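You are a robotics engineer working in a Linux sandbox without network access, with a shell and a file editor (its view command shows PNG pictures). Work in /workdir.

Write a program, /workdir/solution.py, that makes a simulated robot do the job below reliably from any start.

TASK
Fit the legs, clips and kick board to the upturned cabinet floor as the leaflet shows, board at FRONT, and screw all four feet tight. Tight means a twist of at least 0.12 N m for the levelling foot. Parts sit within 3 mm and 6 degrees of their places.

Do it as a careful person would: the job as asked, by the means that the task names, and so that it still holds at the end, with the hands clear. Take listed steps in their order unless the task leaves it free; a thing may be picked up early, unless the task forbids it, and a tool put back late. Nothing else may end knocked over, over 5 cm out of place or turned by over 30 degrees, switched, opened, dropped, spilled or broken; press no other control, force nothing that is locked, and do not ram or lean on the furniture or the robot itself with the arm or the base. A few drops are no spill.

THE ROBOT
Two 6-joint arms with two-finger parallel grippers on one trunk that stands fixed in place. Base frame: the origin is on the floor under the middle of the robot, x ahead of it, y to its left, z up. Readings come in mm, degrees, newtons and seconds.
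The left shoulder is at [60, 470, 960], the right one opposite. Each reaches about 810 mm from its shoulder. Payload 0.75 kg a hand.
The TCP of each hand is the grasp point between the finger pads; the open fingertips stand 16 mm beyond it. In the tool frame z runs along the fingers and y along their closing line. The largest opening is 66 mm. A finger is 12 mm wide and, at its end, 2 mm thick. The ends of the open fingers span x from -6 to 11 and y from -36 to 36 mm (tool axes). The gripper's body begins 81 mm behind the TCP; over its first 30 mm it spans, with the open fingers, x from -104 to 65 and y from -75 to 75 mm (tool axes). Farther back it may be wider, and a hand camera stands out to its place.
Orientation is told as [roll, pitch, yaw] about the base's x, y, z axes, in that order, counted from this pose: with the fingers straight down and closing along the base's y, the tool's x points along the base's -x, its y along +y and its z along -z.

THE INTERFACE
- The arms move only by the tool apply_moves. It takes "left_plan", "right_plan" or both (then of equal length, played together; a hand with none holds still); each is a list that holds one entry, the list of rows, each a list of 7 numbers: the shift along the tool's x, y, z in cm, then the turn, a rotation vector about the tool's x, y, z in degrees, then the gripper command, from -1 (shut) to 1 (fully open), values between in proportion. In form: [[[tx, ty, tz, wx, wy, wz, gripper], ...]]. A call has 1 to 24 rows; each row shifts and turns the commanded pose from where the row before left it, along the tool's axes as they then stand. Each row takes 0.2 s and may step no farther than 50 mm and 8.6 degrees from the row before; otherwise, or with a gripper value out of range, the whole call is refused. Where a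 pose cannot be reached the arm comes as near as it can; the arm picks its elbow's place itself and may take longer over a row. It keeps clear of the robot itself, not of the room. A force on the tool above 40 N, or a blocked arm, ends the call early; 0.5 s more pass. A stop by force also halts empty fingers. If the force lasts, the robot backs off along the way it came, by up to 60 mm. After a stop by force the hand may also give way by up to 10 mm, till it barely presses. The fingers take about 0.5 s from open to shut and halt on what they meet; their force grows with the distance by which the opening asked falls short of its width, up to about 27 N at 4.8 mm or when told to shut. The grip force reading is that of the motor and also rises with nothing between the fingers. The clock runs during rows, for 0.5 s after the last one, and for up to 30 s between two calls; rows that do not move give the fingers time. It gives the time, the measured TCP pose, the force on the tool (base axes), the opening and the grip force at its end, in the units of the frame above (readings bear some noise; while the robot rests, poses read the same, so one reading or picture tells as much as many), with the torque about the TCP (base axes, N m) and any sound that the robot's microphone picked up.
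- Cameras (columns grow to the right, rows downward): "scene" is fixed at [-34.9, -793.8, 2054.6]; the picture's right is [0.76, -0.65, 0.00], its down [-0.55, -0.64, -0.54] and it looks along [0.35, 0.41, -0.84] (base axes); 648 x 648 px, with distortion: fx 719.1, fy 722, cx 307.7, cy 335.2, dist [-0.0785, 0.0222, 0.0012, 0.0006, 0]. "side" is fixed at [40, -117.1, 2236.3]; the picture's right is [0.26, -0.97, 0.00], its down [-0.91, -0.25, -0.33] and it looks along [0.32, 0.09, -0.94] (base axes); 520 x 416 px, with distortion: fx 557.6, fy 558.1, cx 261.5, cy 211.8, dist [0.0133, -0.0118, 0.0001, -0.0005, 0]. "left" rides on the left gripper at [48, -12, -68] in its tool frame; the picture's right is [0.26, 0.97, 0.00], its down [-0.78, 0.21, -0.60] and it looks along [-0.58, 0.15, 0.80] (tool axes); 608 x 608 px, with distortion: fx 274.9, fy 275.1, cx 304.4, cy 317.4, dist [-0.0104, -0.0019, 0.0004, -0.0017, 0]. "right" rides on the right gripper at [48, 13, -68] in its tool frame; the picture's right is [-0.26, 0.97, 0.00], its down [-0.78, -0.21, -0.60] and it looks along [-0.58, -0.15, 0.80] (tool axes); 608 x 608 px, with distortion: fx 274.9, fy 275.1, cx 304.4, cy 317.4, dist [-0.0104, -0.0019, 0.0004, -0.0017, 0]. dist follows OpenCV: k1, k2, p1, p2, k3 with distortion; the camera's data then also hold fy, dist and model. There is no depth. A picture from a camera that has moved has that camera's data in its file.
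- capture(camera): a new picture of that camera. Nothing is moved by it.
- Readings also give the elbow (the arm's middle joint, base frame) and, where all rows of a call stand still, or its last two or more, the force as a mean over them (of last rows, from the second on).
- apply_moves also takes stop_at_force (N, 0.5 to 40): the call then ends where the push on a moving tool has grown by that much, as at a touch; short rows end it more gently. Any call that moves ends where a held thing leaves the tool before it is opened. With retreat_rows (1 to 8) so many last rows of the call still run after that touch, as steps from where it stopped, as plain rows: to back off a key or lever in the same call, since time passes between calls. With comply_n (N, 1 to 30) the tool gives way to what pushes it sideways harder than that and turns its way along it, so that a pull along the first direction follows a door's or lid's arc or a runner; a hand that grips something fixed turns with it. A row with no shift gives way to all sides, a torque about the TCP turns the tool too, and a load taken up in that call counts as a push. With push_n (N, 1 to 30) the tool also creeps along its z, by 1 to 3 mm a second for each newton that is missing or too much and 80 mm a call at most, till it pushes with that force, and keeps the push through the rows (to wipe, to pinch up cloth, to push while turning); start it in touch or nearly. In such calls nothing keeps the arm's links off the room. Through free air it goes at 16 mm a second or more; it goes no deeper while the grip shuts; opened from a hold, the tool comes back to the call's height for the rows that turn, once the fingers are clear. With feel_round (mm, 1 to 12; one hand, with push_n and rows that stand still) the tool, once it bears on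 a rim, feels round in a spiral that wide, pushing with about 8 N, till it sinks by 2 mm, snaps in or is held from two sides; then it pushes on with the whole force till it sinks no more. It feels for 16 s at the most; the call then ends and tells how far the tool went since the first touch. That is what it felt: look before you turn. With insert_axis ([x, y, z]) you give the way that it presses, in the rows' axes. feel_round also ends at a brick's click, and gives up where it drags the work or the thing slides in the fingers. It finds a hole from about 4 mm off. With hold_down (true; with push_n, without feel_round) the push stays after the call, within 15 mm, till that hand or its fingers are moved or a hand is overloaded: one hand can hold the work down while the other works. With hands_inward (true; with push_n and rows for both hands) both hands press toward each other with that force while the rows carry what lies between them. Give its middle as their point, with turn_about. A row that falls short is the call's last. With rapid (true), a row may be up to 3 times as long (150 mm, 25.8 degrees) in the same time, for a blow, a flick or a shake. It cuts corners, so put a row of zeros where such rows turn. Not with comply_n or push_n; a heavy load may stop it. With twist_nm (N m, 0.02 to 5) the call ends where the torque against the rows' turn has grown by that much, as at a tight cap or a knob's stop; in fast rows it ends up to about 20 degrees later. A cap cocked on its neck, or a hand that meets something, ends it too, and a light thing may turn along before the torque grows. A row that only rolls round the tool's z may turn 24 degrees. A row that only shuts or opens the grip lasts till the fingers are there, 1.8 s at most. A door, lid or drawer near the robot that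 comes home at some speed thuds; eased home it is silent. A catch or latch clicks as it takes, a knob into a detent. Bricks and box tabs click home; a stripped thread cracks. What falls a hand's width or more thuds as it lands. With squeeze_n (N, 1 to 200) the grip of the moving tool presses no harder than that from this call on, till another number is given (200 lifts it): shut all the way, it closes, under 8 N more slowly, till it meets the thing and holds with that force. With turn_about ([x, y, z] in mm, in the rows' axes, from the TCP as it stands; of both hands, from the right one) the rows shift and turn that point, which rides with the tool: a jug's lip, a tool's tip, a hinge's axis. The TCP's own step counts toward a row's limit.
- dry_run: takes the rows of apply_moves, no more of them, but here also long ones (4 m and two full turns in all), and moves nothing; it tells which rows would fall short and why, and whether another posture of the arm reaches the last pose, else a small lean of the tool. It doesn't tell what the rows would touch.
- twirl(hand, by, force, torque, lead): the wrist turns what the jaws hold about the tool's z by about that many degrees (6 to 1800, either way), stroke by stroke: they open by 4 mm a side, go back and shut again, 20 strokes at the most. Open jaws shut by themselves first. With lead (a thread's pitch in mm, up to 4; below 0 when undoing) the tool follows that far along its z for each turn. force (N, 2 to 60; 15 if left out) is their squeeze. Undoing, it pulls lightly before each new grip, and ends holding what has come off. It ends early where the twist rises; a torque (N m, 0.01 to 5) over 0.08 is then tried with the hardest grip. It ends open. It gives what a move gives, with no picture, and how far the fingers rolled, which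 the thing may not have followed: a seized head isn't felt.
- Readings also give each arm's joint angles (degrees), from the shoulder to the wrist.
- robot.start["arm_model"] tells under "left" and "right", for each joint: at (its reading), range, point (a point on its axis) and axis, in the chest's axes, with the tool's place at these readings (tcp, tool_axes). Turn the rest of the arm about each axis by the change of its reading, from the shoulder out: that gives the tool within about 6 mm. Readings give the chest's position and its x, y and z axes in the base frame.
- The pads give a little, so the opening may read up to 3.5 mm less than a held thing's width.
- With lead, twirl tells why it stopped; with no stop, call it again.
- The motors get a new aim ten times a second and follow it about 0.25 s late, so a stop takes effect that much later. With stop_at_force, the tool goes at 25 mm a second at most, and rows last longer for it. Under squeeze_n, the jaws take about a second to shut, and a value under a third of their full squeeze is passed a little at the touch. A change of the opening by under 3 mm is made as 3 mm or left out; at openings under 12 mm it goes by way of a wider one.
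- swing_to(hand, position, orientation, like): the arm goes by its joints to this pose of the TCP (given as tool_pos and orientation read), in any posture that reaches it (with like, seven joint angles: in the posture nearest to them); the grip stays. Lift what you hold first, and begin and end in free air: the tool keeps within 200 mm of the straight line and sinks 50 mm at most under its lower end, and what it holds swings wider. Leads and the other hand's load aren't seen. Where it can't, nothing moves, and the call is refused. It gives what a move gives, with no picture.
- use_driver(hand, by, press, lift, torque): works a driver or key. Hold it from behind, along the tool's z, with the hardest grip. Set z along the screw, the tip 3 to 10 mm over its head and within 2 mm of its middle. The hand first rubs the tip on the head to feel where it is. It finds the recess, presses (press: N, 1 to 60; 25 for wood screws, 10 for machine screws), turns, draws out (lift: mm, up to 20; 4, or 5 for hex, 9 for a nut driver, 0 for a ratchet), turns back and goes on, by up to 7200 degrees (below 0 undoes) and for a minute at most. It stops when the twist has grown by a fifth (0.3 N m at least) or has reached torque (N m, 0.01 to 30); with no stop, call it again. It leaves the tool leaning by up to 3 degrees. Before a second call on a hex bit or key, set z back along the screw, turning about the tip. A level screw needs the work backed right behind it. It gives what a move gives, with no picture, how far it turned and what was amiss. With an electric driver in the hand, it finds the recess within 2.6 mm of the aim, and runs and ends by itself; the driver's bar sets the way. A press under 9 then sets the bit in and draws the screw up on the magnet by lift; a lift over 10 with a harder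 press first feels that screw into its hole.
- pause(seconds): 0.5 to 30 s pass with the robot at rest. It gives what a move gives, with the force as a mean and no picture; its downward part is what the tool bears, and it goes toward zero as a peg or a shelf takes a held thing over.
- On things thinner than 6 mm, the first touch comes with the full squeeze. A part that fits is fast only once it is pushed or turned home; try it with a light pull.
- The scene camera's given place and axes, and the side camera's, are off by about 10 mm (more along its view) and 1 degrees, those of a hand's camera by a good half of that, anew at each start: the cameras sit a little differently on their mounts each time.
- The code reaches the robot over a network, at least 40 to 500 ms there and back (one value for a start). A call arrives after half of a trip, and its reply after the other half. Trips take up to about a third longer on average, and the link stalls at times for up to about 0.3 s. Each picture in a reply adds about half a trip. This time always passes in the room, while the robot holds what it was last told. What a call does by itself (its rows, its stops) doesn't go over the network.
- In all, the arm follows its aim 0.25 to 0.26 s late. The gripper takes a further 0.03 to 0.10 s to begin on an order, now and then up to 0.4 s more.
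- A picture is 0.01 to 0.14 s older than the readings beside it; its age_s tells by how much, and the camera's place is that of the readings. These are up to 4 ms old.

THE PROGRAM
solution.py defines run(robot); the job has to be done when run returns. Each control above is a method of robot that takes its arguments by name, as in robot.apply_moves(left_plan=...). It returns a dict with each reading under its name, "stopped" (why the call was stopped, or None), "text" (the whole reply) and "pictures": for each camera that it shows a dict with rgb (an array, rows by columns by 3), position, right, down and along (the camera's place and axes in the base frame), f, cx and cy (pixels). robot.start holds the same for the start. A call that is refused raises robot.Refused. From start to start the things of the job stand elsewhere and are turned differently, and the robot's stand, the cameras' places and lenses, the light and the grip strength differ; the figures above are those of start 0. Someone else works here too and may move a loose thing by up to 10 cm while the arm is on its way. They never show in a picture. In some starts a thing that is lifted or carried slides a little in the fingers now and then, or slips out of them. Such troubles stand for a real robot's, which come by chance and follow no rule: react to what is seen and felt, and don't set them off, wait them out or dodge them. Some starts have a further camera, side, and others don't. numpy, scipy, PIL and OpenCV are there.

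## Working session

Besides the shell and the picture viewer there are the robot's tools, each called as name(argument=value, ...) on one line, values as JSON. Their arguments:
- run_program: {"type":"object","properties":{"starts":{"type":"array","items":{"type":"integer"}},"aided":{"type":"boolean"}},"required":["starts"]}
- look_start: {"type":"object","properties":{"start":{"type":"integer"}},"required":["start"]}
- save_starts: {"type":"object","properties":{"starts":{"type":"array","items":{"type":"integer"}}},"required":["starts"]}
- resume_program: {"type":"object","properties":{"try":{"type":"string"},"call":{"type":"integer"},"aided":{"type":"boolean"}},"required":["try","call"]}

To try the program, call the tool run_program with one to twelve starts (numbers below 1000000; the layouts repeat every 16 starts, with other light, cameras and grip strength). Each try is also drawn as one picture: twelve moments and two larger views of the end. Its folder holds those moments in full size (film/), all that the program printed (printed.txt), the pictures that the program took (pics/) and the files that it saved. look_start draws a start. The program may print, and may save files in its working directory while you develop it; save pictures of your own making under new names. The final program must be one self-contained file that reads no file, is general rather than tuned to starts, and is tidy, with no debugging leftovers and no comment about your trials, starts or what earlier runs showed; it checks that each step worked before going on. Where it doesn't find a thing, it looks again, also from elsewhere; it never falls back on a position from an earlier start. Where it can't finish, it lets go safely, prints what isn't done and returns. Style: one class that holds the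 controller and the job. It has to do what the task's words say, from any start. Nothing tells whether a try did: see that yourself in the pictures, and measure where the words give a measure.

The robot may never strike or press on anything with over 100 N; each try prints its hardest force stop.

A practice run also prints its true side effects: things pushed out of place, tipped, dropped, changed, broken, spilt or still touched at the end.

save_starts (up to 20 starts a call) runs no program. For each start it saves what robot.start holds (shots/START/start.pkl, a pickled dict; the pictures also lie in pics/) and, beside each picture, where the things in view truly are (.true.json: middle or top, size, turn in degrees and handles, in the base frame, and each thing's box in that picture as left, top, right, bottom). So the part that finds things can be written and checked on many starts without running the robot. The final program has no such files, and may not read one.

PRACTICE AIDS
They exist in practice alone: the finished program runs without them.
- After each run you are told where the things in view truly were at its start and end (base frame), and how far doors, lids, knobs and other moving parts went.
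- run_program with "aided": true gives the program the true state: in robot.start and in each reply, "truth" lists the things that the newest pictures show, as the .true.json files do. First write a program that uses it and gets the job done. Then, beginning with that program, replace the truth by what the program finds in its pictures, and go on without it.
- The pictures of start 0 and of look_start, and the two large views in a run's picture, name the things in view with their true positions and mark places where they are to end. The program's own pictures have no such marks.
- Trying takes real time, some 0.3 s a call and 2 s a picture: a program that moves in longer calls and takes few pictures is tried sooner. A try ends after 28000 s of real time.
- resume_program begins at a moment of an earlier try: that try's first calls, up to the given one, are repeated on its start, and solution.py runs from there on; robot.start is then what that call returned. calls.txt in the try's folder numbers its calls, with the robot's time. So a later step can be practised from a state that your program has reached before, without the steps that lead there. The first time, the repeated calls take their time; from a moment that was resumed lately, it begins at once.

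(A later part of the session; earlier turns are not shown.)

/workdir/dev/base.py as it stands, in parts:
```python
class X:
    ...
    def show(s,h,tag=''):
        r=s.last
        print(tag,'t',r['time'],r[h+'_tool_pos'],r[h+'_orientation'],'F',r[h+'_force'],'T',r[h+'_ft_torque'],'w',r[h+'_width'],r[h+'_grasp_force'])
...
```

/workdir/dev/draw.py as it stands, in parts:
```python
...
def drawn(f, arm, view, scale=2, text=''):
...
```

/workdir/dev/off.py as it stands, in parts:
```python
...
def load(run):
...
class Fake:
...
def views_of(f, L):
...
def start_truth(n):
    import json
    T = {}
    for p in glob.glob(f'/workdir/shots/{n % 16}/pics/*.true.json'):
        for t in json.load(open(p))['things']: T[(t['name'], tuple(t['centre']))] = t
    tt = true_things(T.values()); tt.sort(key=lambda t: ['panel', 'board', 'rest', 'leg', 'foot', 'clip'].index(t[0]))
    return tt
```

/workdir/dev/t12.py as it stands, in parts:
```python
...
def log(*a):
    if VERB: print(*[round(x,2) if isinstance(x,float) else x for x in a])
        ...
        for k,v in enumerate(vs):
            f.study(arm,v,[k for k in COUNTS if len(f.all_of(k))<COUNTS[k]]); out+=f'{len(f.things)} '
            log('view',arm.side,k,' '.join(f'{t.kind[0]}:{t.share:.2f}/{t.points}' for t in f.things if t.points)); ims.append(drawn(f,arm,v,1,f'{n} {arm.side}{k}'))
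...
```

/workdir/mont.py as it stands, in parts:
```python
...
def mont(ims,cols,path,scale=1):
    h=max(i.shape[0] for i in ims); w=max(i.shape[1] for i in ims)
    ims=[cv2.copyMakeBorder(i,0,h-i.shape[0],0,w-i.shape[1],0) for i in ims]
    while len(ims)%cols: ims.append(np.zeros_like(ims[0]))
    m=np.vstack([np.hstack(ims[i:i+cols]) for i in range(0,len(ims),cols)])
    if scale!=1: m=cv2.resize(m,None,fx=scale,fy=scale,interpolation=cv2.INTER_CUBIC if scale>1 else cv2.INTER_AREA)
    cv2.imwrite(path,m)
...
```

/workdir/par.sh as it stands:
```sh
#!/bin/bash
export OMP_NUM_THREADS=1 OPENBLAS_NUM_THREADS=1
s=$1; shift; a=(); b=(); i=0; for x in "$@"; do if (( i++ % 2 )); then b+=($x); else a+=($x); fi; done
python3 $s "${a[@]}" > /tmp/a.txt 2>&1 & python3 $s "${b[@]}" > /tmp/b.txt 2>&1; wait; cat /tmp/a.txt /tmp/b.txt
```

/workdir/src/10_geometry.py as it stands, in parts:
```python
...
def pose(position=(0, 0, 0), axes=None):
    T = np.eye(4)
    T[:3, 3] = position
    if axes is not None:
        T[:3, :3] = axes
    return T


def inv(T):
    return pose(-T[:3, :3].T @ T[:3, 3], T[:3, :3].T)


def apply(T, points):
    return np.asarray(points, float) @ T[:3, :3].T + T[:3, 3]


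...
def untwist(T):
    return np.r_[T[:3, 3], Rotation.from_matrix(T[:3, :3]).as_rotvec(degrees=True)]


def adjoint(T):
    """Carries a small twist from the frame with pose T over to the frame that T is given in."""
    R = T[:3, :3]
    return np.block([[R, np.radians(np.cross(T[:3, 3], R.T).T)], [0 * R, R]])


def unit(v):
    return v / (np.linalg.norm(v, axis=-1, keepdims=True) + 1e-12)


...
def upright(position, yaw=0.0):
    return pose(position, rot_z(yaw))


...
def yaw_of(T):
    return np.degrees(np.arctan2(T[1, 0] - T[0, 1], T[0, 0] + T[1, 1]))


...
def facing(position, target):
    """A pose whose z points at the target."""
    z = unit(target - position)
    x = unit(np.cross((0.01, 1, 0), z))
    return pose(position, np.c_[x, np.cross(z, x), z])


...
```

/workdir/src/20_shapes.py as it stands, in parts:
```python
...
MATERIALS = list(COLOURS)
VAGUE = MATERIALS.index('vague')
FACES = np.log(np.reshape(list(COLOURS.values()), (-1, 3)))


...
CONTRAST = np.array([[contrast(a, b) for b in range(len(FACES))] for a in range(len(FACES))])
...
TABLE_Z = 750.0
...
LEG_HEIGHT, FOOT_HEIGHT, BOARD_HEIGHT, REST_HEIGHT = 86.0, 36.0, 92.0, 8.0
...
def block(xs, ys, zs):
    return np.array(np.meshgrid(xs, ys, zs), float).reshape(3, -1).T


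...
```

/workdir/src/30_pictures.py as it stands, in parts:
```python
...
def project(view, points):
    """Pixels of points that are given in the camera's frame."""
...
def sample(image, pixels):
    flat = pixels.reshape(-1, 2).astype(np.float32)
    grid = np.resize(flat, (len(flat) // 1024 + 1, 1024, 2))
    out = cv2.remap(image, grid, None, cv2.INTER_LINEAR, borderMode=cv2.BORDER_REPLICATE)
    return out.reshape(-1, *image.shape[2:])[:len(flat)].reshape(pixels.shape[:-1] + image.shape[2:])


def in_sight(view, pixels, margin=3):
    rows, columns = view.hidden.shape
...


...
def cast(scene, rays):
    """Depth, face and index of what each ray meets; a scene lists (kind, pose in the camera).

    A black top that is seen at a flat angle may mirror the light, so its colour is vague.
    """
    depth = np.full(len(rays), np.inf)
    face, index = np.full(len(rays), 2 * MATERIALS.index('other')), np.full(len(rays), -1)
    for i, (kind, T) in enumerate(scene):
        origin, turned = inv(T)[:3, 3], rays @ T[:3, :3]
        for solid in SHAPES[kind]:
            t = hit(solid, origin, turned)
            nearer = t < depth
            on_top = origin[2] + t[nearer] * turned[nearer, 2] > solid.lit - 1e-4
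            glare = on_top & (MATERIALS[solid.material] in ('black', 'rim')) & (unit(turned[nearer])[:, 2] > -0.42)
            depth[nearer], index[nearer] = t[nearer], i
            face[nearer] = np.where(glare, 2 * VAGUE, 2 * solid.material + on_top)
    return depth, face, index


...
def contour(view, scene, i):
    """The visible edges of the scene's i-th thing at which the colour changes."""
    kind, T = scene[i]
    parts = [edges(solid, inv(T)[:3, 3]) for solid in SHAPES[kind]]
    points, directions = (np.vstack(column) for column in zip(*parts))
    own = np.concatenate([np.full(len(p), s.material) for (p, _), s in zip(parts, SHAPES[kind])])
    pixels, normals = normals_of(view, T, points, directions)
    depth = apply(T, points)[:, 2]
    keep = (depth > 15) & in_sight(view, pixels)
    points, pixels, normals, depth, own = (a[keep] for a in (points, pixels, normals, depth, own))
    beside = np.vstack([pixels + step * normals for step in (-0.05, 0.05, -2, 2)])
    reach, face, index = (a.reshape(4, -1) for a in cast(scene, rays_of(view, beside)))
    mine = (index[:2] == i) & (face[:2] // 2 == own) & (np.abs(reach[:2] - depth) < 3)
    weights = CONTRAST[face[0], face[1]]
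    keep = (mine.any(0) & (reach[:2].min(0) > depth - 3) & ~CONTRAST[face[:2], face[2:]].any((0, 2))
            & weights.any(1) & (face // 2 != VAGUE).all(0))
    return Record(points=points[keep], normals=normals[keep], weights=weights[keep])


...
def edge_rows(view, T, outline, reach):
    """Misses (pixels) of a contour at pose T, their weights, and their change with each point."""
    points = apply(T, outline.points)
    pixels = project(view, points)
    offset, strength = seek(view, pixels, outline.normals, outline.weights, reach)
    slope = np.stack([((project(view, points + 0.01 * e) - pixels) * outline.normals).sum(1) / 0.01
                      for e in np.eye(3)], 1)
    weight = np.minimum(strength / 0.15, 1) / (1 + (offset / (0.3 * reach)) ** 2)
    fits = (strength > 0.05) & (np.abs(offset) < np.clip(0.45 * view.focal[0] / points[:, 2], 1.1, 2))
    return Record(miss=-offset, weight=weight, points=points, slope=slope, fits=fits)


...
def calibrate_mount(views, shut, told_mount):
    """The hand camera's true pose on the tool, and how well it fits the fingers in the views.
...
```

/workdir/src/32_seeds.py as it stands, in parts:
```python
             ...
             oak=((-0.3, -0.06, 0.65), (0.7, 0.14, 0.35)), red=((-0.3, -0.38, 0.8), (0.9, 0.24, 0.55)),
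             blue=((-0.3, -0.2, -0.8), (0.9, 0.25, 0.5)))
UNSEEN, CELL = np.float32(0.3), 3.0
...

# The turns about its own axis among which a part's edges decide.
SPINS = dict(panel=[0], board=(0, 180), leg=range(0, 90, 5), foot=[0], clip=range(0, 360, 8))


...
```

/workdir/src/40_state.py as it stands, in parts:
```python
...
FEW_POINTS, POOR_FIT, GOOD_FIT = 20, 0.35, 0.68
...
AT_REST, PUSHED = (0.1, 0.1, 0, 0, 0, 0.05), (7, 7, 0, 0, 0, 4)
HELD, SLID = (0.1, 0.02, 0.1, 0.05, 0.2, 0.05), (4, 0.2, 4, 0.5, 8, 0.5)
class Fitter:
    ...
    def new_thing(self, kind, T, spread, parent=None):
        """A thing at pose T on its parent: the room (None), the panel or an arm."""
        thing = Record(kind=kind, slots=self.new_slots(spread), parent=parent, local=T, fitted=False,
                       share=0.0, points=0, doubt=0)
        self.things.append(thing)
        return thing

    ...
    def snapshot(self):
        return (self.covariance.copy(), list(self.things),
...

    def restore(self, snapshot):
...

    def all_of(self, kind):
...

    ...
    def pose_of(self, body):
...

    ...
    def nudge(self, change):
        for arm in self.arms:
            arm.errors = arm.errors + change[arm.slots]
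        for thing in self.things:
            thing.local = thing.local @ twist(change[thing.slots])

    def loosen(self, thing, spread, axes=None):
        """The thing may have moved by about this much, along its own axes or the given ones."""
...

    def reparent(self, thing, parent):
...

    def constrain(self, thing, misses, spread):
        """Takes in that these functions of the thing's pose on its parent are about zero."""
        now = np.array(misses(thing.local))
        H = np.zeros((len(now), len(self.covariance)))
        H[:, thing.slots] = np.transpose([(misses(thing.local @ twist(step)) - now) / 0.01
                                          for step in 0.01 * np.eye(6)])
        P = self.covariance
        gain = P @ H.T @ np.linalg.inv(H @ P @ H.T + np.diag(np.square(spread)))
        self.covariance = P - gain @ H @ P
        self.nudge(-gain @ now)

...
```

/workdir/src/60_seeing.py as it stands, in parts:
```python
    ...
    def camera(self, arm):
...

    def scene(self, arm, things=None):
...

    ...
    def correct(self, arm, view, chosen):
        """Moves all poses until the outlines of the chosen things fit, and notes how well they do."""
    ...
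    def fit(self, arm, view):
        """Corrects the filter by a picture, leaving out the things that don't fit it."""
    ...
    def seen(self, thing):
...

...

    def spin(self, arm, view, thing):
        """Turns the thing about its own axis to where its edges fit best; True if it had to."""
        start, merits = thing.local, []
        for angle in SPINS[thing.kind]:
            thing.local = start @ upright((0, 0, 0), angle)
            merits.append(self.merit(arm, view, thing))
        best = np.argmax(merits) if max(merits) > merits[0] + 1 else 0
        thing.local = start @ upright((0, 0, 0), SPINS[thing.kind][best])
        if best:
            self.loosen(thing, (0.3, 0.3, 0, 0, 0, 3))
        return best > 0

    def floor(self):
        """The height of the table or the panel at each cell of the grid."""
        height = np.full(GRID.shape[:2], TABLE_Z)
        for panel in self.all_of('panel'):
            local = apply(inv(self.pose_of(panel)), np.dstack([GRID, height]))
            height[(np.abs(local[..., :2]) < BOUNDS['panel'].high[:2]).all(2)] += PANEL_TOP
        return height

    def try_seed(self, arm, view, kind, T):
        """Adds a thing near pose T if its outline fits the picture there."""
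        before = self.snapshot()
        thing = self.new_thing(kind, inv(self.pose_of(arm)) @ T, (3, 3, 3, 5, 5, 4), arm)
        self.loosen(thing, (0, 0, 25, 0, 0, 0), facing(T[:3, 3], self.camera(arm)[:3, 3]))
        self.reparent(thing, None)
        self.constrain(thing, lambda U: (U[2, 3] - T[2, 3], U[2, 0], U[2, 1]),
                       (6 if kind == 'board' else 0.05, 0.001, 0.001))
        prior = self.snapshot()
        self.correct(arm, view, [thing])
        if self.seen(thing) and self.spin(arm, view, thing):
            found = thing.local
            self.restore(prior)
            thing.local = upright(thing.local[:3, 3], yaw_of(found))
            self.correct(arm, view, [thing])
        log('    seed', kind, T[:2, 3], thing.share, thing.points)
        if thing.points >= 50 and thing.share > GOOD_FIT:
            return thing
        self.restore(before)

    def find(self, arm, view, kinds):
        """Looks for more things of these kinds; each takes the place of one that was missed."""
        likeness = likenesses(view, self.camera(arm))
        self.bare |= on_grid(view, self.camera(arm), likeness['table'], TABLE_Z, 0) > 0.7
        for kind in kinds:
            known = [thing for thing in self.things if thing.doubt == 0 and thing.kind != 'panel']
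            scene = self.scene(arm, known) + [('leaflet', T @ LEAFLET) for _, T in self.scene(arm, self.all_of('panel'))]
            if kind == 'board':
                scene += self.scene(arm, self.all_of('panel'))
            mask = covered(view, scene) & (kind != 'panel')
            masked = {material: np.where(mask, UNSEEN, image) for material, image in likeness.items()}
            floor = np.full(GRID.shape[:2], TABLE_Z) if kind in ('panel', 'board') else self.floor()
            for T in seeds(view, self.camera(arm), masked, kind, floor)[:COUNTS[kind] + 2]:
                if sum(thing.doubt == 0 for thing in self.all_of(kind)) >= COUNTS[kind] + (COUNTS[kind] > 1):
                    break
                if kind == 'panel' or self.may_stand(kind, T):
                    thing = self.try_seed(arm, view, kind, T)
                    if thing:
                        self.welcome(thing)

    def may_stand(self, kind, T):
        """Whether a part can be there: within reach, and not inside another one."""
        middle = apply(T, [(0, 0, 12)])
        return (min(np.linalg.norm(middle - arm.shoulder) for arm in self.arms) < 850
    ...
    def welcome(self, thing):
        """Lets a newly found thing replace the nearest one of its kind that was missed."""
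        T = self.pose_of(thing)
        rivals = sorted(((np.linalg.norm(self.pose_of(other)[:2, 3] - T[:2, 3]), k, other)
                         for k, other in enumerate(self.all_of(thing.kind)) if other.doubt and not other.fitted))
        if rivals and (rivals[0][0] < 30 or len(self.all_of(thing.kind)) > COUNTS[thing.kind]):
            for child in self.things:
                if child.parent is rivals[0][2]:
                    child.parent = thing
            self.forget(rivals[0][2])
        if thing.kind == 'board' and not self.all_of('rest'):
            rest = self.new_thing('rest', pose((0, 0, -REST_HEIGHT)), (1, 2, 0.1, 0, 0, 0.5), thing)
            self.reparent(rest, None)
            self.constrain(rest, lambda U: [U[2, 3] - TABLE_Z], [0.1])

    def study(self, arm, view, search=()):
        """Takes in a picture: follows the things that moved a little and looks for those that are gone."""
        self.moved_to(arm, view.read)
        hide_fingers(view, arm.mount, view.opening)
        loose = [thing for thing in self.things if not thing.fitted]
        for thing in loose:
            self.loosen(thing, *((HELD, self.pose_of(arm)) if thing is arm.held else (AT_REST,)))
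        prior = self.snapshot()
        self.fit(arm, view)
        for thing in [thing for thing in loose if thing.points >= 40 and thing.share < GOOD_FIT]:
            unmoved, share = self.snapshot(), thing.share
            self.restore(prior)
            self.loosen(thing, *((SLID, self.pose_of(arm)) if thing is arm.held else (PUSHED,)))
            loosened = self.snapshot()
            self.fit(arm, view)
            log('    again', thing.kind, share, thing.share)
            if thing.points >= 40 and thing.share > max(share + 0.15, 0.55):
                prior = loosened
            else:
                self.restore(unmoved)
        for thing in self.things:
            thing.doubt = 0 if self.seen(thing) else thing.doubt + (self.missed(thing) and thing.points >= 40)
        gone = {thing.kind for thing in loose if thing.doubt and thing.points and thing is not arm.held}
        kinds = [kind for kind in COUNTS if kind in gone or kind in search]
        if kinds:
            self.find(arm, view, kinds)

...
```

```bash
cd /workdir && python3 - <<'E'
p='src/30_pictures.py'; s=open(p).read()
a=s.index("    weights = CONTRAST[face[0], face[1]]"); b=s.index("    return Record(points=points[keep]")
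s=s[:a]+"""    weights = CONTRAST[face[2], face[3]]
    keep = (mine.any(0) & (reach[:2].min(0) > depth - 3) & (face // 2 != VAGUE).all(0)
            & ((weights * CONTRAST[face[0], face[1]]).sum(1) > 0.05)
            & ((face[:2] // 2 == face[2:] // 2) & (index[:2] == index[2:])).all(0))
"""+s[b:]
s=s.replace("points[:, 2], 1.1, 2))","points[:, 2], 1.3, 2))")
open(p,'w').write(s)

p='src/32_seeds.py'; s=open(p).read()
s=s.replace("             blue=((-0.3, -0.2, -0.8), (0.9, 0.25, 0.5)))","             blue=((-0.3, -0.2, -0.8), (0.9, 0.25, 0.5)), steel=((0.1, -0.12, -0.03), (0.9, 0.07, 0.22)))")
s=s.replace("""# The turns about its own axis among which a part's edges decide.
SPINS = dict(panel=[0], board=(0, 180), leg=range(0, 90, 5), foot=[0], clip=range(0, 360, 8))
""","""BRACKETS = block((13, 17), (-109, -101, 101, 109), [46.4])

# The turns about its own axis among which a part's edges decide.
SPINS = dict(leg=range(0, 90, 5), clip=range(0, 360, 8))
""")
open(p,'w').write(s)

p='src/40_state.py'; s=open(p).read()
s=s.replace('''    def constrain(self''','''    def turn(self, thing, angle):
        """Takes the thing to be turned about its own axis by about this angle."""
        change, turn = np.eye(len(self.covariance)), upright((0, 0, 0), angle)
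        change[thing.slots, thing.slots] = adjoint(inv(turn))
        thing.local, self.covariance = thing.local @ turn, change @ self.covariance @ change.T
        if angle != 180:
            self.loosen(thing, (0.3, 0.3, 0, 0, 0, 4))

    def constrain(self''')
s=s.replace("share=0.0, points=0, doubt=0)","share=0.0, points=0, doubt=0, votes=0.0)")
open(p,'w').write(s)

p='src/60_seeing.py'; s=open(p).read()
a=s.index("    def spin("); b=s.index("    def floor(")
s=s[:a]+'''    def best_turn(self, arm, view, thing):
        """The turn about its own axis at which a leg's or clip's edges fit clearly better, else 0."""
        start, angles, merits = thing.local, SPINS.get(thing.kind, [0]), []
        for angle in angles:
            thing.local = start @ upright((0, 0, 0), angle)
            merits.append(self.merit(arm, view, thing))
        thing.local = start
        return angles[np.argmax(merits)] if max(merits) > merits[0] + 1.5 else 0

    def face_board(self, arm, view, board, likeness):
        """Counts the votes for the side of the board on which its steel brackets show."""
        (_, T), = scene = self.scene(arm, [board])
        steel = []
        for points in (apply(T, BRACKETS), apply(T, BRACKETS * (-1, 1, 1))):
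            pixels = project(view, points)
            clear = (cast(scene, points)[0] > 0.95) & (points[:, 2] > 20) & in_sight(view, pixels)
            steel.append(np.mean(clear * (sample(likeness['steel'], pixels) - 0.3)))
        board.votes += steel[0] - steel[1]
        log('    votes', np.array(steel), board.votes)
        if board.votes < 0:
            self.turn(board, 180)
            board.votes = -board.votes

'''+s[b:]
s=s.replace('''        if self.seen(thing) and self.spin(arm, view, thing):
            found = thing.local
            self.restore(prior)
            thing.local = upright(thing.local[:3, 3], yaw_of(found))
            self.correct(arm, view, [thing])
''','''        turn = self.best_turn(arm, view, thing) if self.seen(thing) else 0
        if turn:
            turn += yaw_of(thing.local) - yaw_of(T)
            self.restore(prior)
            self.turn(thing, turn)
            self.correct(arm, view, [thing])
''')
s=s.replace('''                        self.welcome(thing)
''','''                        self.welcome(thing)
        for board in self.all_of('board'):
            if self.seen(board) and board.parent is None:
                self.face_board(arm, view, board, likeness)
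''')
a=s.index("        for thing in [thing for thing in loose if thing.points >= 40"); b=s.index("        for thing in self.things:\n            thing.doubt")
s=s[:a]+'''        for thing in loose:
            if thing.kind in SPINS and self.seen(thing) and (thing.kind == 'leg' or thing.share < 0.75):
                turn = self.best_turn(arm, view, thing)
                if turn:
                    prior = self.reconsider(arm, view, prior, thing, 1, lambda: self.turn(thing, turn))
            if thing.points >= 40 and thing.share < GOOD_FIT:
                moved = (SLID, self.pose_of(arm)) if thing is arm.held else (PUSHED,)
                prior = self.reconsider(arm, view, prior, thing, 0.15 * thing.points, lambda: self.loosen(thing, *moved))
'''+s[b:]
s=s.replace('''    def study(self''','''    def reconsider(self, arm, view, prior, thing, gain, change):
        """Fits the picture anew after a change to the prior, which stays if the thing gains that much."""
        unchanged, merit = self.snapshot(), self.merit(arm, view, thing)
        self.restore(prior)
        change()
        changed = self.snapshot()
        self.fit(arm, view)
        log('    again', thing.kind, gain, merit, self.merit(arm, view, thing), thing.share)
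        if self.seen(thing) and thing.share > 0.55 and self.merit(arm, view, thing) > merit + gain:
            return changed
        self.restore(unchanged)
        return prior

    def study(self''')
open(p,'w').write(s)
E
sed -i 's/f.study(arm,v,\[k for k in COUNTS if len(f.all_of(k))<COUNTS\[k\]\])/f.study(arm,v,[k for k in COUNTS if len(f.all_of(k))<COUNTS[k]] or ["board"])/' dev/t12.py
./par.sh dev/t12.py 1 2 3 5 6 7 8 9 11 13 14 15
```

```text
1 18s 7 8 8 8 13 13 13 13  p0/0 b2/-1 r2/179 l2/0 f2/0 f1/-0 c3/0 c2/-1 l1/2 l1/-8 l2/2 f1/0 f2/0 [10.2   4.69 -0.62]
3 15s 5 6 6 6 12 13 13 13  p0/0 b1/0 r1/-180 f2/0 c2/0 c3/1 l3/-1 l2/-0 l1/2 l2/0 f2/-0 f3/0 f3/0 [ 8.47 -0.22 -0.21]
6 22s 3 3 3 3 9 11 11 11  p0/0 c2/1 c2/0 l4/-5 l3/0 l2/1 l2/1 f2/0 f1/0 f3/0 f4/0 [-5.56  3.79 -0.44]
8 17s 4 5 5 5 11 12 13 13  p0/0 b1/-0 r0/180 c1/1 c1/1 l2/0 l2/3 l1/1 l1/-2 f1/-0 f0/0 f1/-0 f2/0 [ 7.43 11.21 -0.51]
11 18s 2 3 3 3 10 11 11 11  p0/0 c4/-0 c5/-2 l2/-1 l2/-8 l2/3 l3/1 f2/-0 f3/0 f2/-0 f3/-0 [13.43 -4.05 -0.29]
14 17s 4 5 5 5 9 13 13 13  p0/0 b2/-0 r1/180 c3/-0 c2/-1 l1/4 l1/-2 l1/5 f2/0 l1/-6 f2/-0 f2/0 f3/0 [-1.93 -2.76  0.9 ]
2 18s 4 5 5 5 11 13 13 13  p0/0 b1/-0 r1/180 c2/0 c1/0 l0/1 l1/0 l1/1 l0/-35 f1/-0 f1/0 f1/0 f2/-0 [ 5.02 -0.57  0.26]
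5 17s 3 4 6 6 10 10 11 13  p0/0 f2/-0 c1/1 c1/1 b1/0 l2/-20 l1/-2 l3/1 l2/1 f2/-0 f2/-0 f2/0 [-4.13 -5.05 -0.06]
7 18s 4 5 5 5 10 13 13 13  p0/0 b1/0 r1/180 c2/0 c2/1 l3/1 l3/-7 l2/-28 l2/3 f2/0 f2/-0 f2/-0 f2/0 [ 3.89  0.61 -0.67]
9 19s 5 5 6 6 11 13 13 13  p0/0 b1/-1 r2/179 f1/-0 c2/-0 c2/-0 l2/25 l1/2 l1/-4 l2/-0 f0/0 f1/0 f1/0 [-8.14 -5.19  0.05]
13 16s 5 6 6 6 10 12 13 13  p0/0 b3/-0 r3/180 f2/0 c2/-1 c3/0 l2/-3 l2/-2 l1/-2 l1/-0 f1/0 f2/0 f3/-0 [-5.72 -5.36  0.91]
15 17s 5 5 5 5 9 13 13 13  p0/0 b0/0 r1/-180 c1/-0 c1/1 l0/2 l1/1 l1/-16 l1/0 f1/0 f1/-0 f1/0 f1/-0 [-1.86  1.18  0.89]
```

```bash
cd /workdir && python3 dev/t12.py v 6 11 | grep -v "seed foot\|seed leg\|again" | head -60; python3 -c "
import cv2,numpy as np
a=[cv2.imread(f'v/s{n}.png')[:608] for n in (6,11)]; cv2.imwrite('v/a.png',cv2.resize(np.vstack(a),None,fx=0.8,fy=0.8,interpolation=cv2.INTER_AREA))"
```

```text
    seed panel [524. -28.] 0.9 488
    seed board [482. 194.] 0.57 133
    seed board [437. 194.] 0.37 120
    seed board [389. 194.] 0.31 103
    seed clip [443. 314.] 0.83 182
    seed clip [545. 326.] 0.82 196
view left 0 p:0.90/488 c:0.83/182 c:0.82/196
    seed board [485. 203.] 0.56 267
    seed board [347. 194.] 0.36 167
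    seed board [437. 200.] 0.3 176
view left 1 p:0.95/199 c:0.85/157 c:0.79/177
    seed board [458. 200.] 0.49 198
    seed board [503. 200.] 0.45 220
    seed board [545. 197.] 0.28 262
view left 2 p:0.97/215 c:0.87/188 c:0.84/189
    seed board [479. 206.] 0.44 324
    seed board [434. 206.] 0.19 273
    seed board [389. 206.] 0.15 257
view left 3 p:0.97/192 c:0.74/194 c:0.74/164
    seed board [ 812. -196.] 0.17 187
    seed board [ 767. -196.] 0.11 187
    seed board [ 725. -196.] 0.07 179
view right 0 p:0.90/400 l:1.00/103 l:0.98/92 l:0.90/87 l:0.91/66 f:0.86/94 f:0.73/104
    seed board [ 776. -589.] 0.03 260
    seed board [ 740. -202.] 0.04 222
    seed board [ 818. -622.] 0.08 251
view right 1 p:0.86/200 l:1.00/74 l:0.92/60 l:0.97/58 l:0.97/65 f:0.69/48 f:0.72/106 f:0.89/95 f:0.97/117
    seed board [ 740. -199.] 0.06 246
    seed board [ 785. -190.] 0.11 256
    seed board [ 821. -193.] 0.14 153
view right 2 p:0.87/323 l:1.00/79 l:0.95/88 l:0.81/53 l:1.00/61 f:0.68/91 f:0.59/95 f:0.70/93 f:0.79/109
    seed board [ 761. -196.] 0.11 263
    seed board [ 716. -202.] 0.2 202
    seed board [ 806. -187.] 0.14 212
view right 3 p:0.94/218 l:0.82/77 l:0.93/97 l:0.90/61 l:0.66/90 f:0.78/41 f:0.66/94 f:0.82/79 f:0.82/114
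6 21s 3 3 3 3 9 11 11 11  p0/0 c2/1 c2/0 l4/-5 l3/0 l2/-0 l2/1 f2/-0 f1/0 f3/-0 f4/-0 [-5.56  3.79 -0.44]
    seed panel [500. -13.] 0.91 380
    seed clip [437. 284.] 0.83 179
view left 0 p:0.91/380 c:0.83/179
    seed clip [590. 317.] 0.74 178
view left 1 p:0.84/239 c:0.86/146 c:0.74/178
    seed board [572. 203.] 0.37 179
    seed board [527. 200.] 0.36 179
    seed board [482. 197.] 0.37 101
view left 2 p:0.96/270 c:0.81/188 c:0.80/179
view left 3 p:0.97/200 c:0.71/199 c:0.51/150
view right 0 p:0.88/460 l:0.97/61 l:0.87/82 l:0.85/99 l:0.95/94 f:0.93/97 f:0.97/63 f:0.93/120
view right 1 p:0.95/214 l:1.00/63 l:0.97/61 l:0.99/69 l:0.98/60 f:0.95/64 f:0.85/81 f:0.81/118 f:0.97/118
view right 2 p:0.93/322 l:0.97/40 l:1.00/52 l:0.93/76 l:0.98/58 f:0.89/88 f:0.73/100 f:0.93/107 f:0.96/116
    seed board [ 506. -553.] 0.2 139
    seed board [ 473. -514.] 0.09 173
view right 3 p:0.97/291 l:0.89/92 l:0.58/79 l:0.90/113 l:0.82/116 f:0.95/66 f:0.76/49 f:0.67/119 f:0.95/122
11 18s 2 3 3 3 10 11 11 11  p0/0 c4/-0 c5/-2 l2/-1 l2/-8 l2/1 l3/1 f2/-0 f3/-0 f2/0 f3/-0 [12.94 -3.24 -0.36]
```

View /workdir/v/a.png

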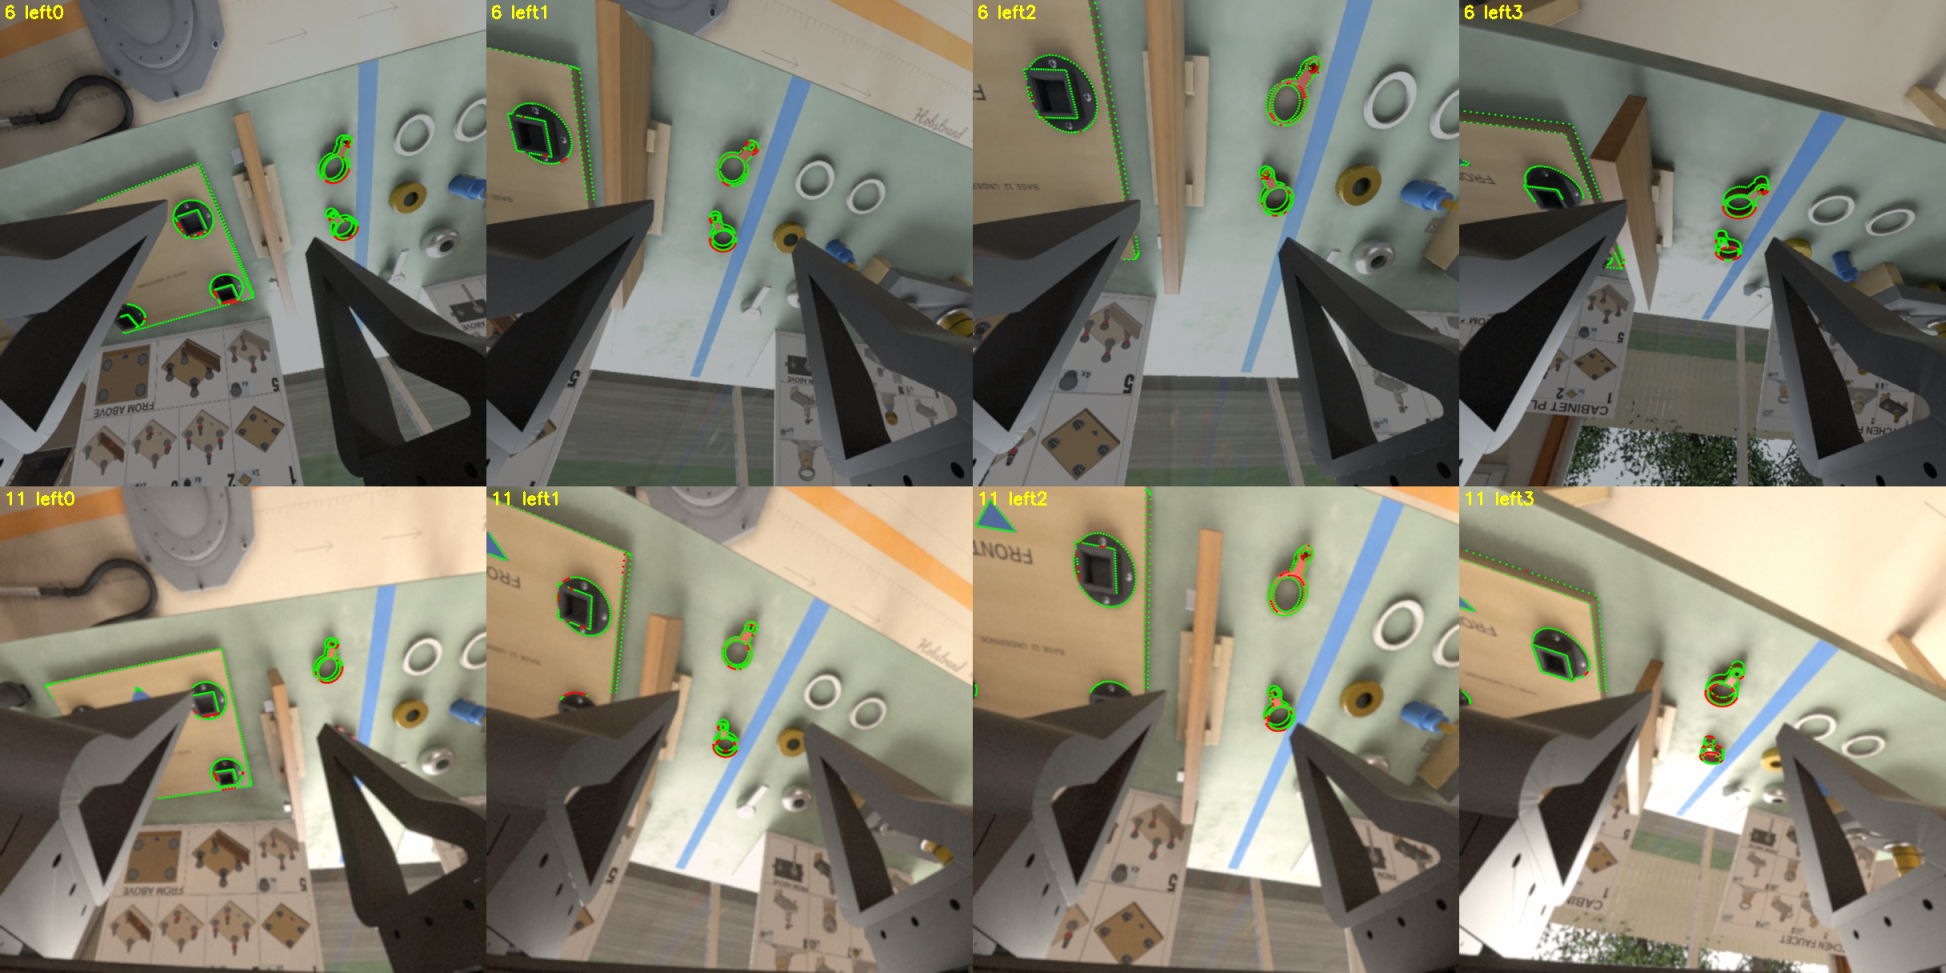

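```bash
cd /workdir && python3 - <<'E'
p='src/60_seeing.py'; s=open(p).read()
a=s.index("    def try_seed("); b=s.index("    def find(")
s=s[:a]+'''    def try_seed(self, arm, view, kind, T):
        """Adds a thing near pose T if its outline fits the picture there; a first board has a rest."""
        before, board = self.snapshot(), kind == 'board'
        thing = self.new_thing(kind, inv(self.pose_of(arm)) @ T, (3, 20 if board else 3, 3, 5, 5, 4), arm)
        self.loosen(thing, (0, 0, 25, 0, 0, 0), facing(T[:3, 3], self.camera(arm)[:3, 3]))
        self.reparent(thing, None)
        self.constrain(thing, lambda U: (U[2, 3] - T[2, 3], U[2, 0], U[2, 1]), (8 if board else 0.05, 0.001, 0.001))
        new = [thing]
        if board and not self.all_of('rest'):
            new.append(self.new_thing('rest', pose((0, 0, -REST_HEIGHT)), (1, 2, 0.1, 0, 0, 0.5), thing))
            self.reparent(new[1], None)
            self.constrain(new[1], lambda U: [U[2, 3] - TABLE_Z], [0.1])
        prior = self.snapshot()
        self.correct(arm, view, new)
        turn = self.best_turn(arm, view, thing) if self.seen(thing) else 0
        if turn:
            turn += yaw_of(thing.local) - yaw_of(T)
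            self.restore(prior)
            self.turn(thing, turn)
            self.correct(arm, view, new)
        log('    seed', kind, T[:2, 3], thing.share, thing.points)
        if thing.points >= 50 and thing.share > GOOD_FIT:
            return thing
        self.restore(before)

'''+s[b:]
a=s.index("        if thing.kind == 'board' and not self.all_of('rest'):"); b=s.index("    def reconsider(")
s=s[:a]+"\n"+s[b:]
open(p,'w').write(s)
p='src/30_pictures.py'; s=open(p).read()
s=s.replace("""    A black top that is seen at a flat angle may mirror the light, so its colour is vague.""","""    A glossy top that is seen at a flat angle may mirror the light, so its colour is vague.""")
s=s.replace("(MATERIALS[solid.material] in ('black', 'rim')) & (unit(turned[nearer])[:, 2] > -0.42)","(-unit(turned[nearer])[:, 2] < GLARE.get(MATERIALS[solid.material], 0))")
open(p,'w').write(s)
p='src/20_shapes.py'; s=open(p).read()
s=s.replace("VAGUE = MATERIALS.index('vague')\n","VAGUE = MATERIALS.index('vague')\nGLARE = dict(black=0.42, rim=0.42, oak=0.55, red=0.42)\n")
open(p,'w').write(s)
E
python3 dev/t12.py v 6 11 | grep  "seed board" | head -20;  ./par.sh dev/t12.py 1 2 3 5 6 7 8 9 11 13 14 15
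```

```text
    seed board [482. 194.] 0.39 100
    seed board [437. 194.] 0.43 108
    seed board [389. 194.] 0.42 103
    seed board [485. 203.] 0.57 262
    seed board [347. 194.] 0.45 145
    seed board [437. 200.] 0.39 243
    seed board [458. 200.] 0.55 191
    seed board [503. 200.] 0.55 190
    seed board [545. 197.] 0.54 190
    seed board [479. 206.] 0.44 241
    seed board [434. 206.] 0.45 240
    seed board [389. 206.] 0.2 225
    seed board [ 812. -196.] 0.21 126
    seed board [ 767. -196.] 0.23 112
    seed board [ 725. -196.] 0.22 114
    seed board [ 776. -589.] 0.06 103
    seed board [ 740. -202.] 0.14 114
    seed board [ 818. -622.] 0.15 119
    seed board [ 740. -199.] 0.06 177
    seed board [ 785. -190.] 0.09 204
1 15s 6 7 7 7 13 13 13 13  p0/0 b1/-1 r2/179 f3/0 f2/-0 c3/0 c2/-0 l1/2 l2/-1 l1/-8 l2/17 f1/-0 f2/0 [ 8.41  5.1  -0.48]
3 15s 5 6 6 6 12 13 13 13  p0/0 b1/0 r1/-180 f2/0 c2/0 c3/1 l3/-1 l2/-0 l2/1 l1/-1 f2/-0 f3/0 f3/0 [10.26 -0.52 -0.58]
6 22s 3 3 3 3 9 11 11 11  p0/0 c2/1 c2/0 l4/-5 l3/0 l2/1 l2/1 f2/0 f1/0 f3/0 f4/0 [-5.56  3.79 -0.44]
8 15s 4 5 5 5 11 13 13 13  p0/0 b1/-0 r0/180 c1/1 c1/1 l2/0 l2/4 l1/2 l1/-1 f1/0 f0/0 f1/0 f1/-0 [ 5.44 10.5  -1.53]
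11 17s 2 3 3 3 10 11 11 11  p0/0 c4/-0 c5/-2 l2/-1 l2/-8 l2/3 l3/1 f2/-0 f3/0 f2/-0 f3/-0 [13.43 -4.05 -0.29]
14 15s 4 5 5 5 9 13 13 13  p0/0 b2/-0 r1/180 c3/-0 c3/-1 l1/-2 l1/2 l1/5 f2/0 l1/-9 f2/0 f2/0 f3/-0 [-1.47 -1.77  0.91]
2 16s 4 5 5 5 11 13 13 13  p0/0 b1/-0 r1/180 c2/0 c2/0 l0/-4 l1/1 l1/4 l0/-5 f1/-0 f1/0 f1/0 f2/0 [4.21 0.7  0.49]
5 15s 5 6 6 6 10 11 12 13  p0/0 b1/0 f2/0 c1/1 c1/1 l2/19 l1/-3 l3/-1 l2/2 f1/-0 f2/-0 f2/-0 [-2.1  -4.33 -0.37]
7 16s 4 5 5 5 11 13 13 13  p0/0 b1/0 r1/-180 c2/0 c2/1 l3/1 l2/-28 l3/-7 l2/3 f2/0 f2/0 f2/-0 f2/-0 [ 2.99  0.69 -0.65]
9 17s 5 5 6 6 11 13 13 13  p0/0 b1/-1 r2/179 f1/-0 c2/-0 c3/-0 l2/25 l1/2 l1/-5 l2/-1 f0/-0 f1/-0 f1/-0 [-8.79 -5.79  0.04]
13 16s 5 5 6 6 10 12 13 13  p0/0 b3/-0 r2/180 f2/-0 c2/-1 c3/0 l2/-3 l2/-2 l1/-1 l1/-2 f1/0 f2/0 f3/0 [-5.54 -4.25  1.  ]
15 16s 5 5 5 5 9 13 13 13  p0/0 b0/0 r1/-180 c1/-0 c1/1 l0/2 l1/1 l1/-17 l1/0 f1/-0 f1/-0 f1/-0 f1/0 [-2.54  1.97  1.12]
```

```bash
cd /workdir && cat > dev/t13.py <<'E'
exec(open('/workdir/dev/off.py').read())
def log(*a): pass
ims=[]
for n in map(int,sys.argv[1:]):
    L=load(f'runs/007_start{n}'); f=Fitter(Fake(L)); V=views_of(f,L); tt=start_truth(n)
    for k,T,_ in tt: f.new_thing(k,T,(2,2,.1,.02,.02,1))
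    arm=f.arms[0]; vs=V['left']; shut=vs.pop(1); arm.mount,sh=calibrate_mount(vs,shut,arm.told_mount); print(n,sh,untwist(inv(arm.told_mount)@arm.mount))
    for k,v in enumerate(vs):
        f.study(arm,v); print(' '.join(f'{t.kind[0]}:{t.share:.2f}/{t.points}' for t in f.things if t.points))
        im=drawn(f,arm,v,2,f'{n} {k}'); b=f.all_of('board')[0]; c=project(v,f.scene(arm,[b])[0][1][:3,3])*2
        x=int(np.clip(c[0]-200,0,816)); ims.append(im[:850,x:x+400])
mont(ims,4,'v/a.png')
E
python3 dev/t13.py 6 11
```

```text
6 0.9393382352941176 [ 2.05 -2.89 -4.52 -0.12 -0.05 -0.61]
p:0.89/486 b:0.72/109 r:0.80/179 c:0.83/184 c:0.83/196
p:0.96/201 b:1.00/148 r:0.81/113 c:0.83/157 c:0.79/175
p:0.99/213 b:0.86/145 r:0.84/146 c:0.87/189 c:0.83/189
p:0.97/179 b:0.92/121 r:0.77/179 c:0.74/193 c:0.76/165
11 0.8805147058823529 [ -7.22  -1.73 -14.72   0.18   0.05  -0.1 ]
p:0.91/379 b:0.75/258 r:0.87/152 l:0.97/36 c:0.83/184
p:0.93/238 b:0.85/121 r:0.83/98 c:0.88/140 c:0.75/177
p:0.96/267 b:0.87/127 r:0.85/149 c:0.80/188 c:0.81/178
p:0.97/230 b:0.64/88 r:0.60/164 c:0.74/200 c:0.57/154
```

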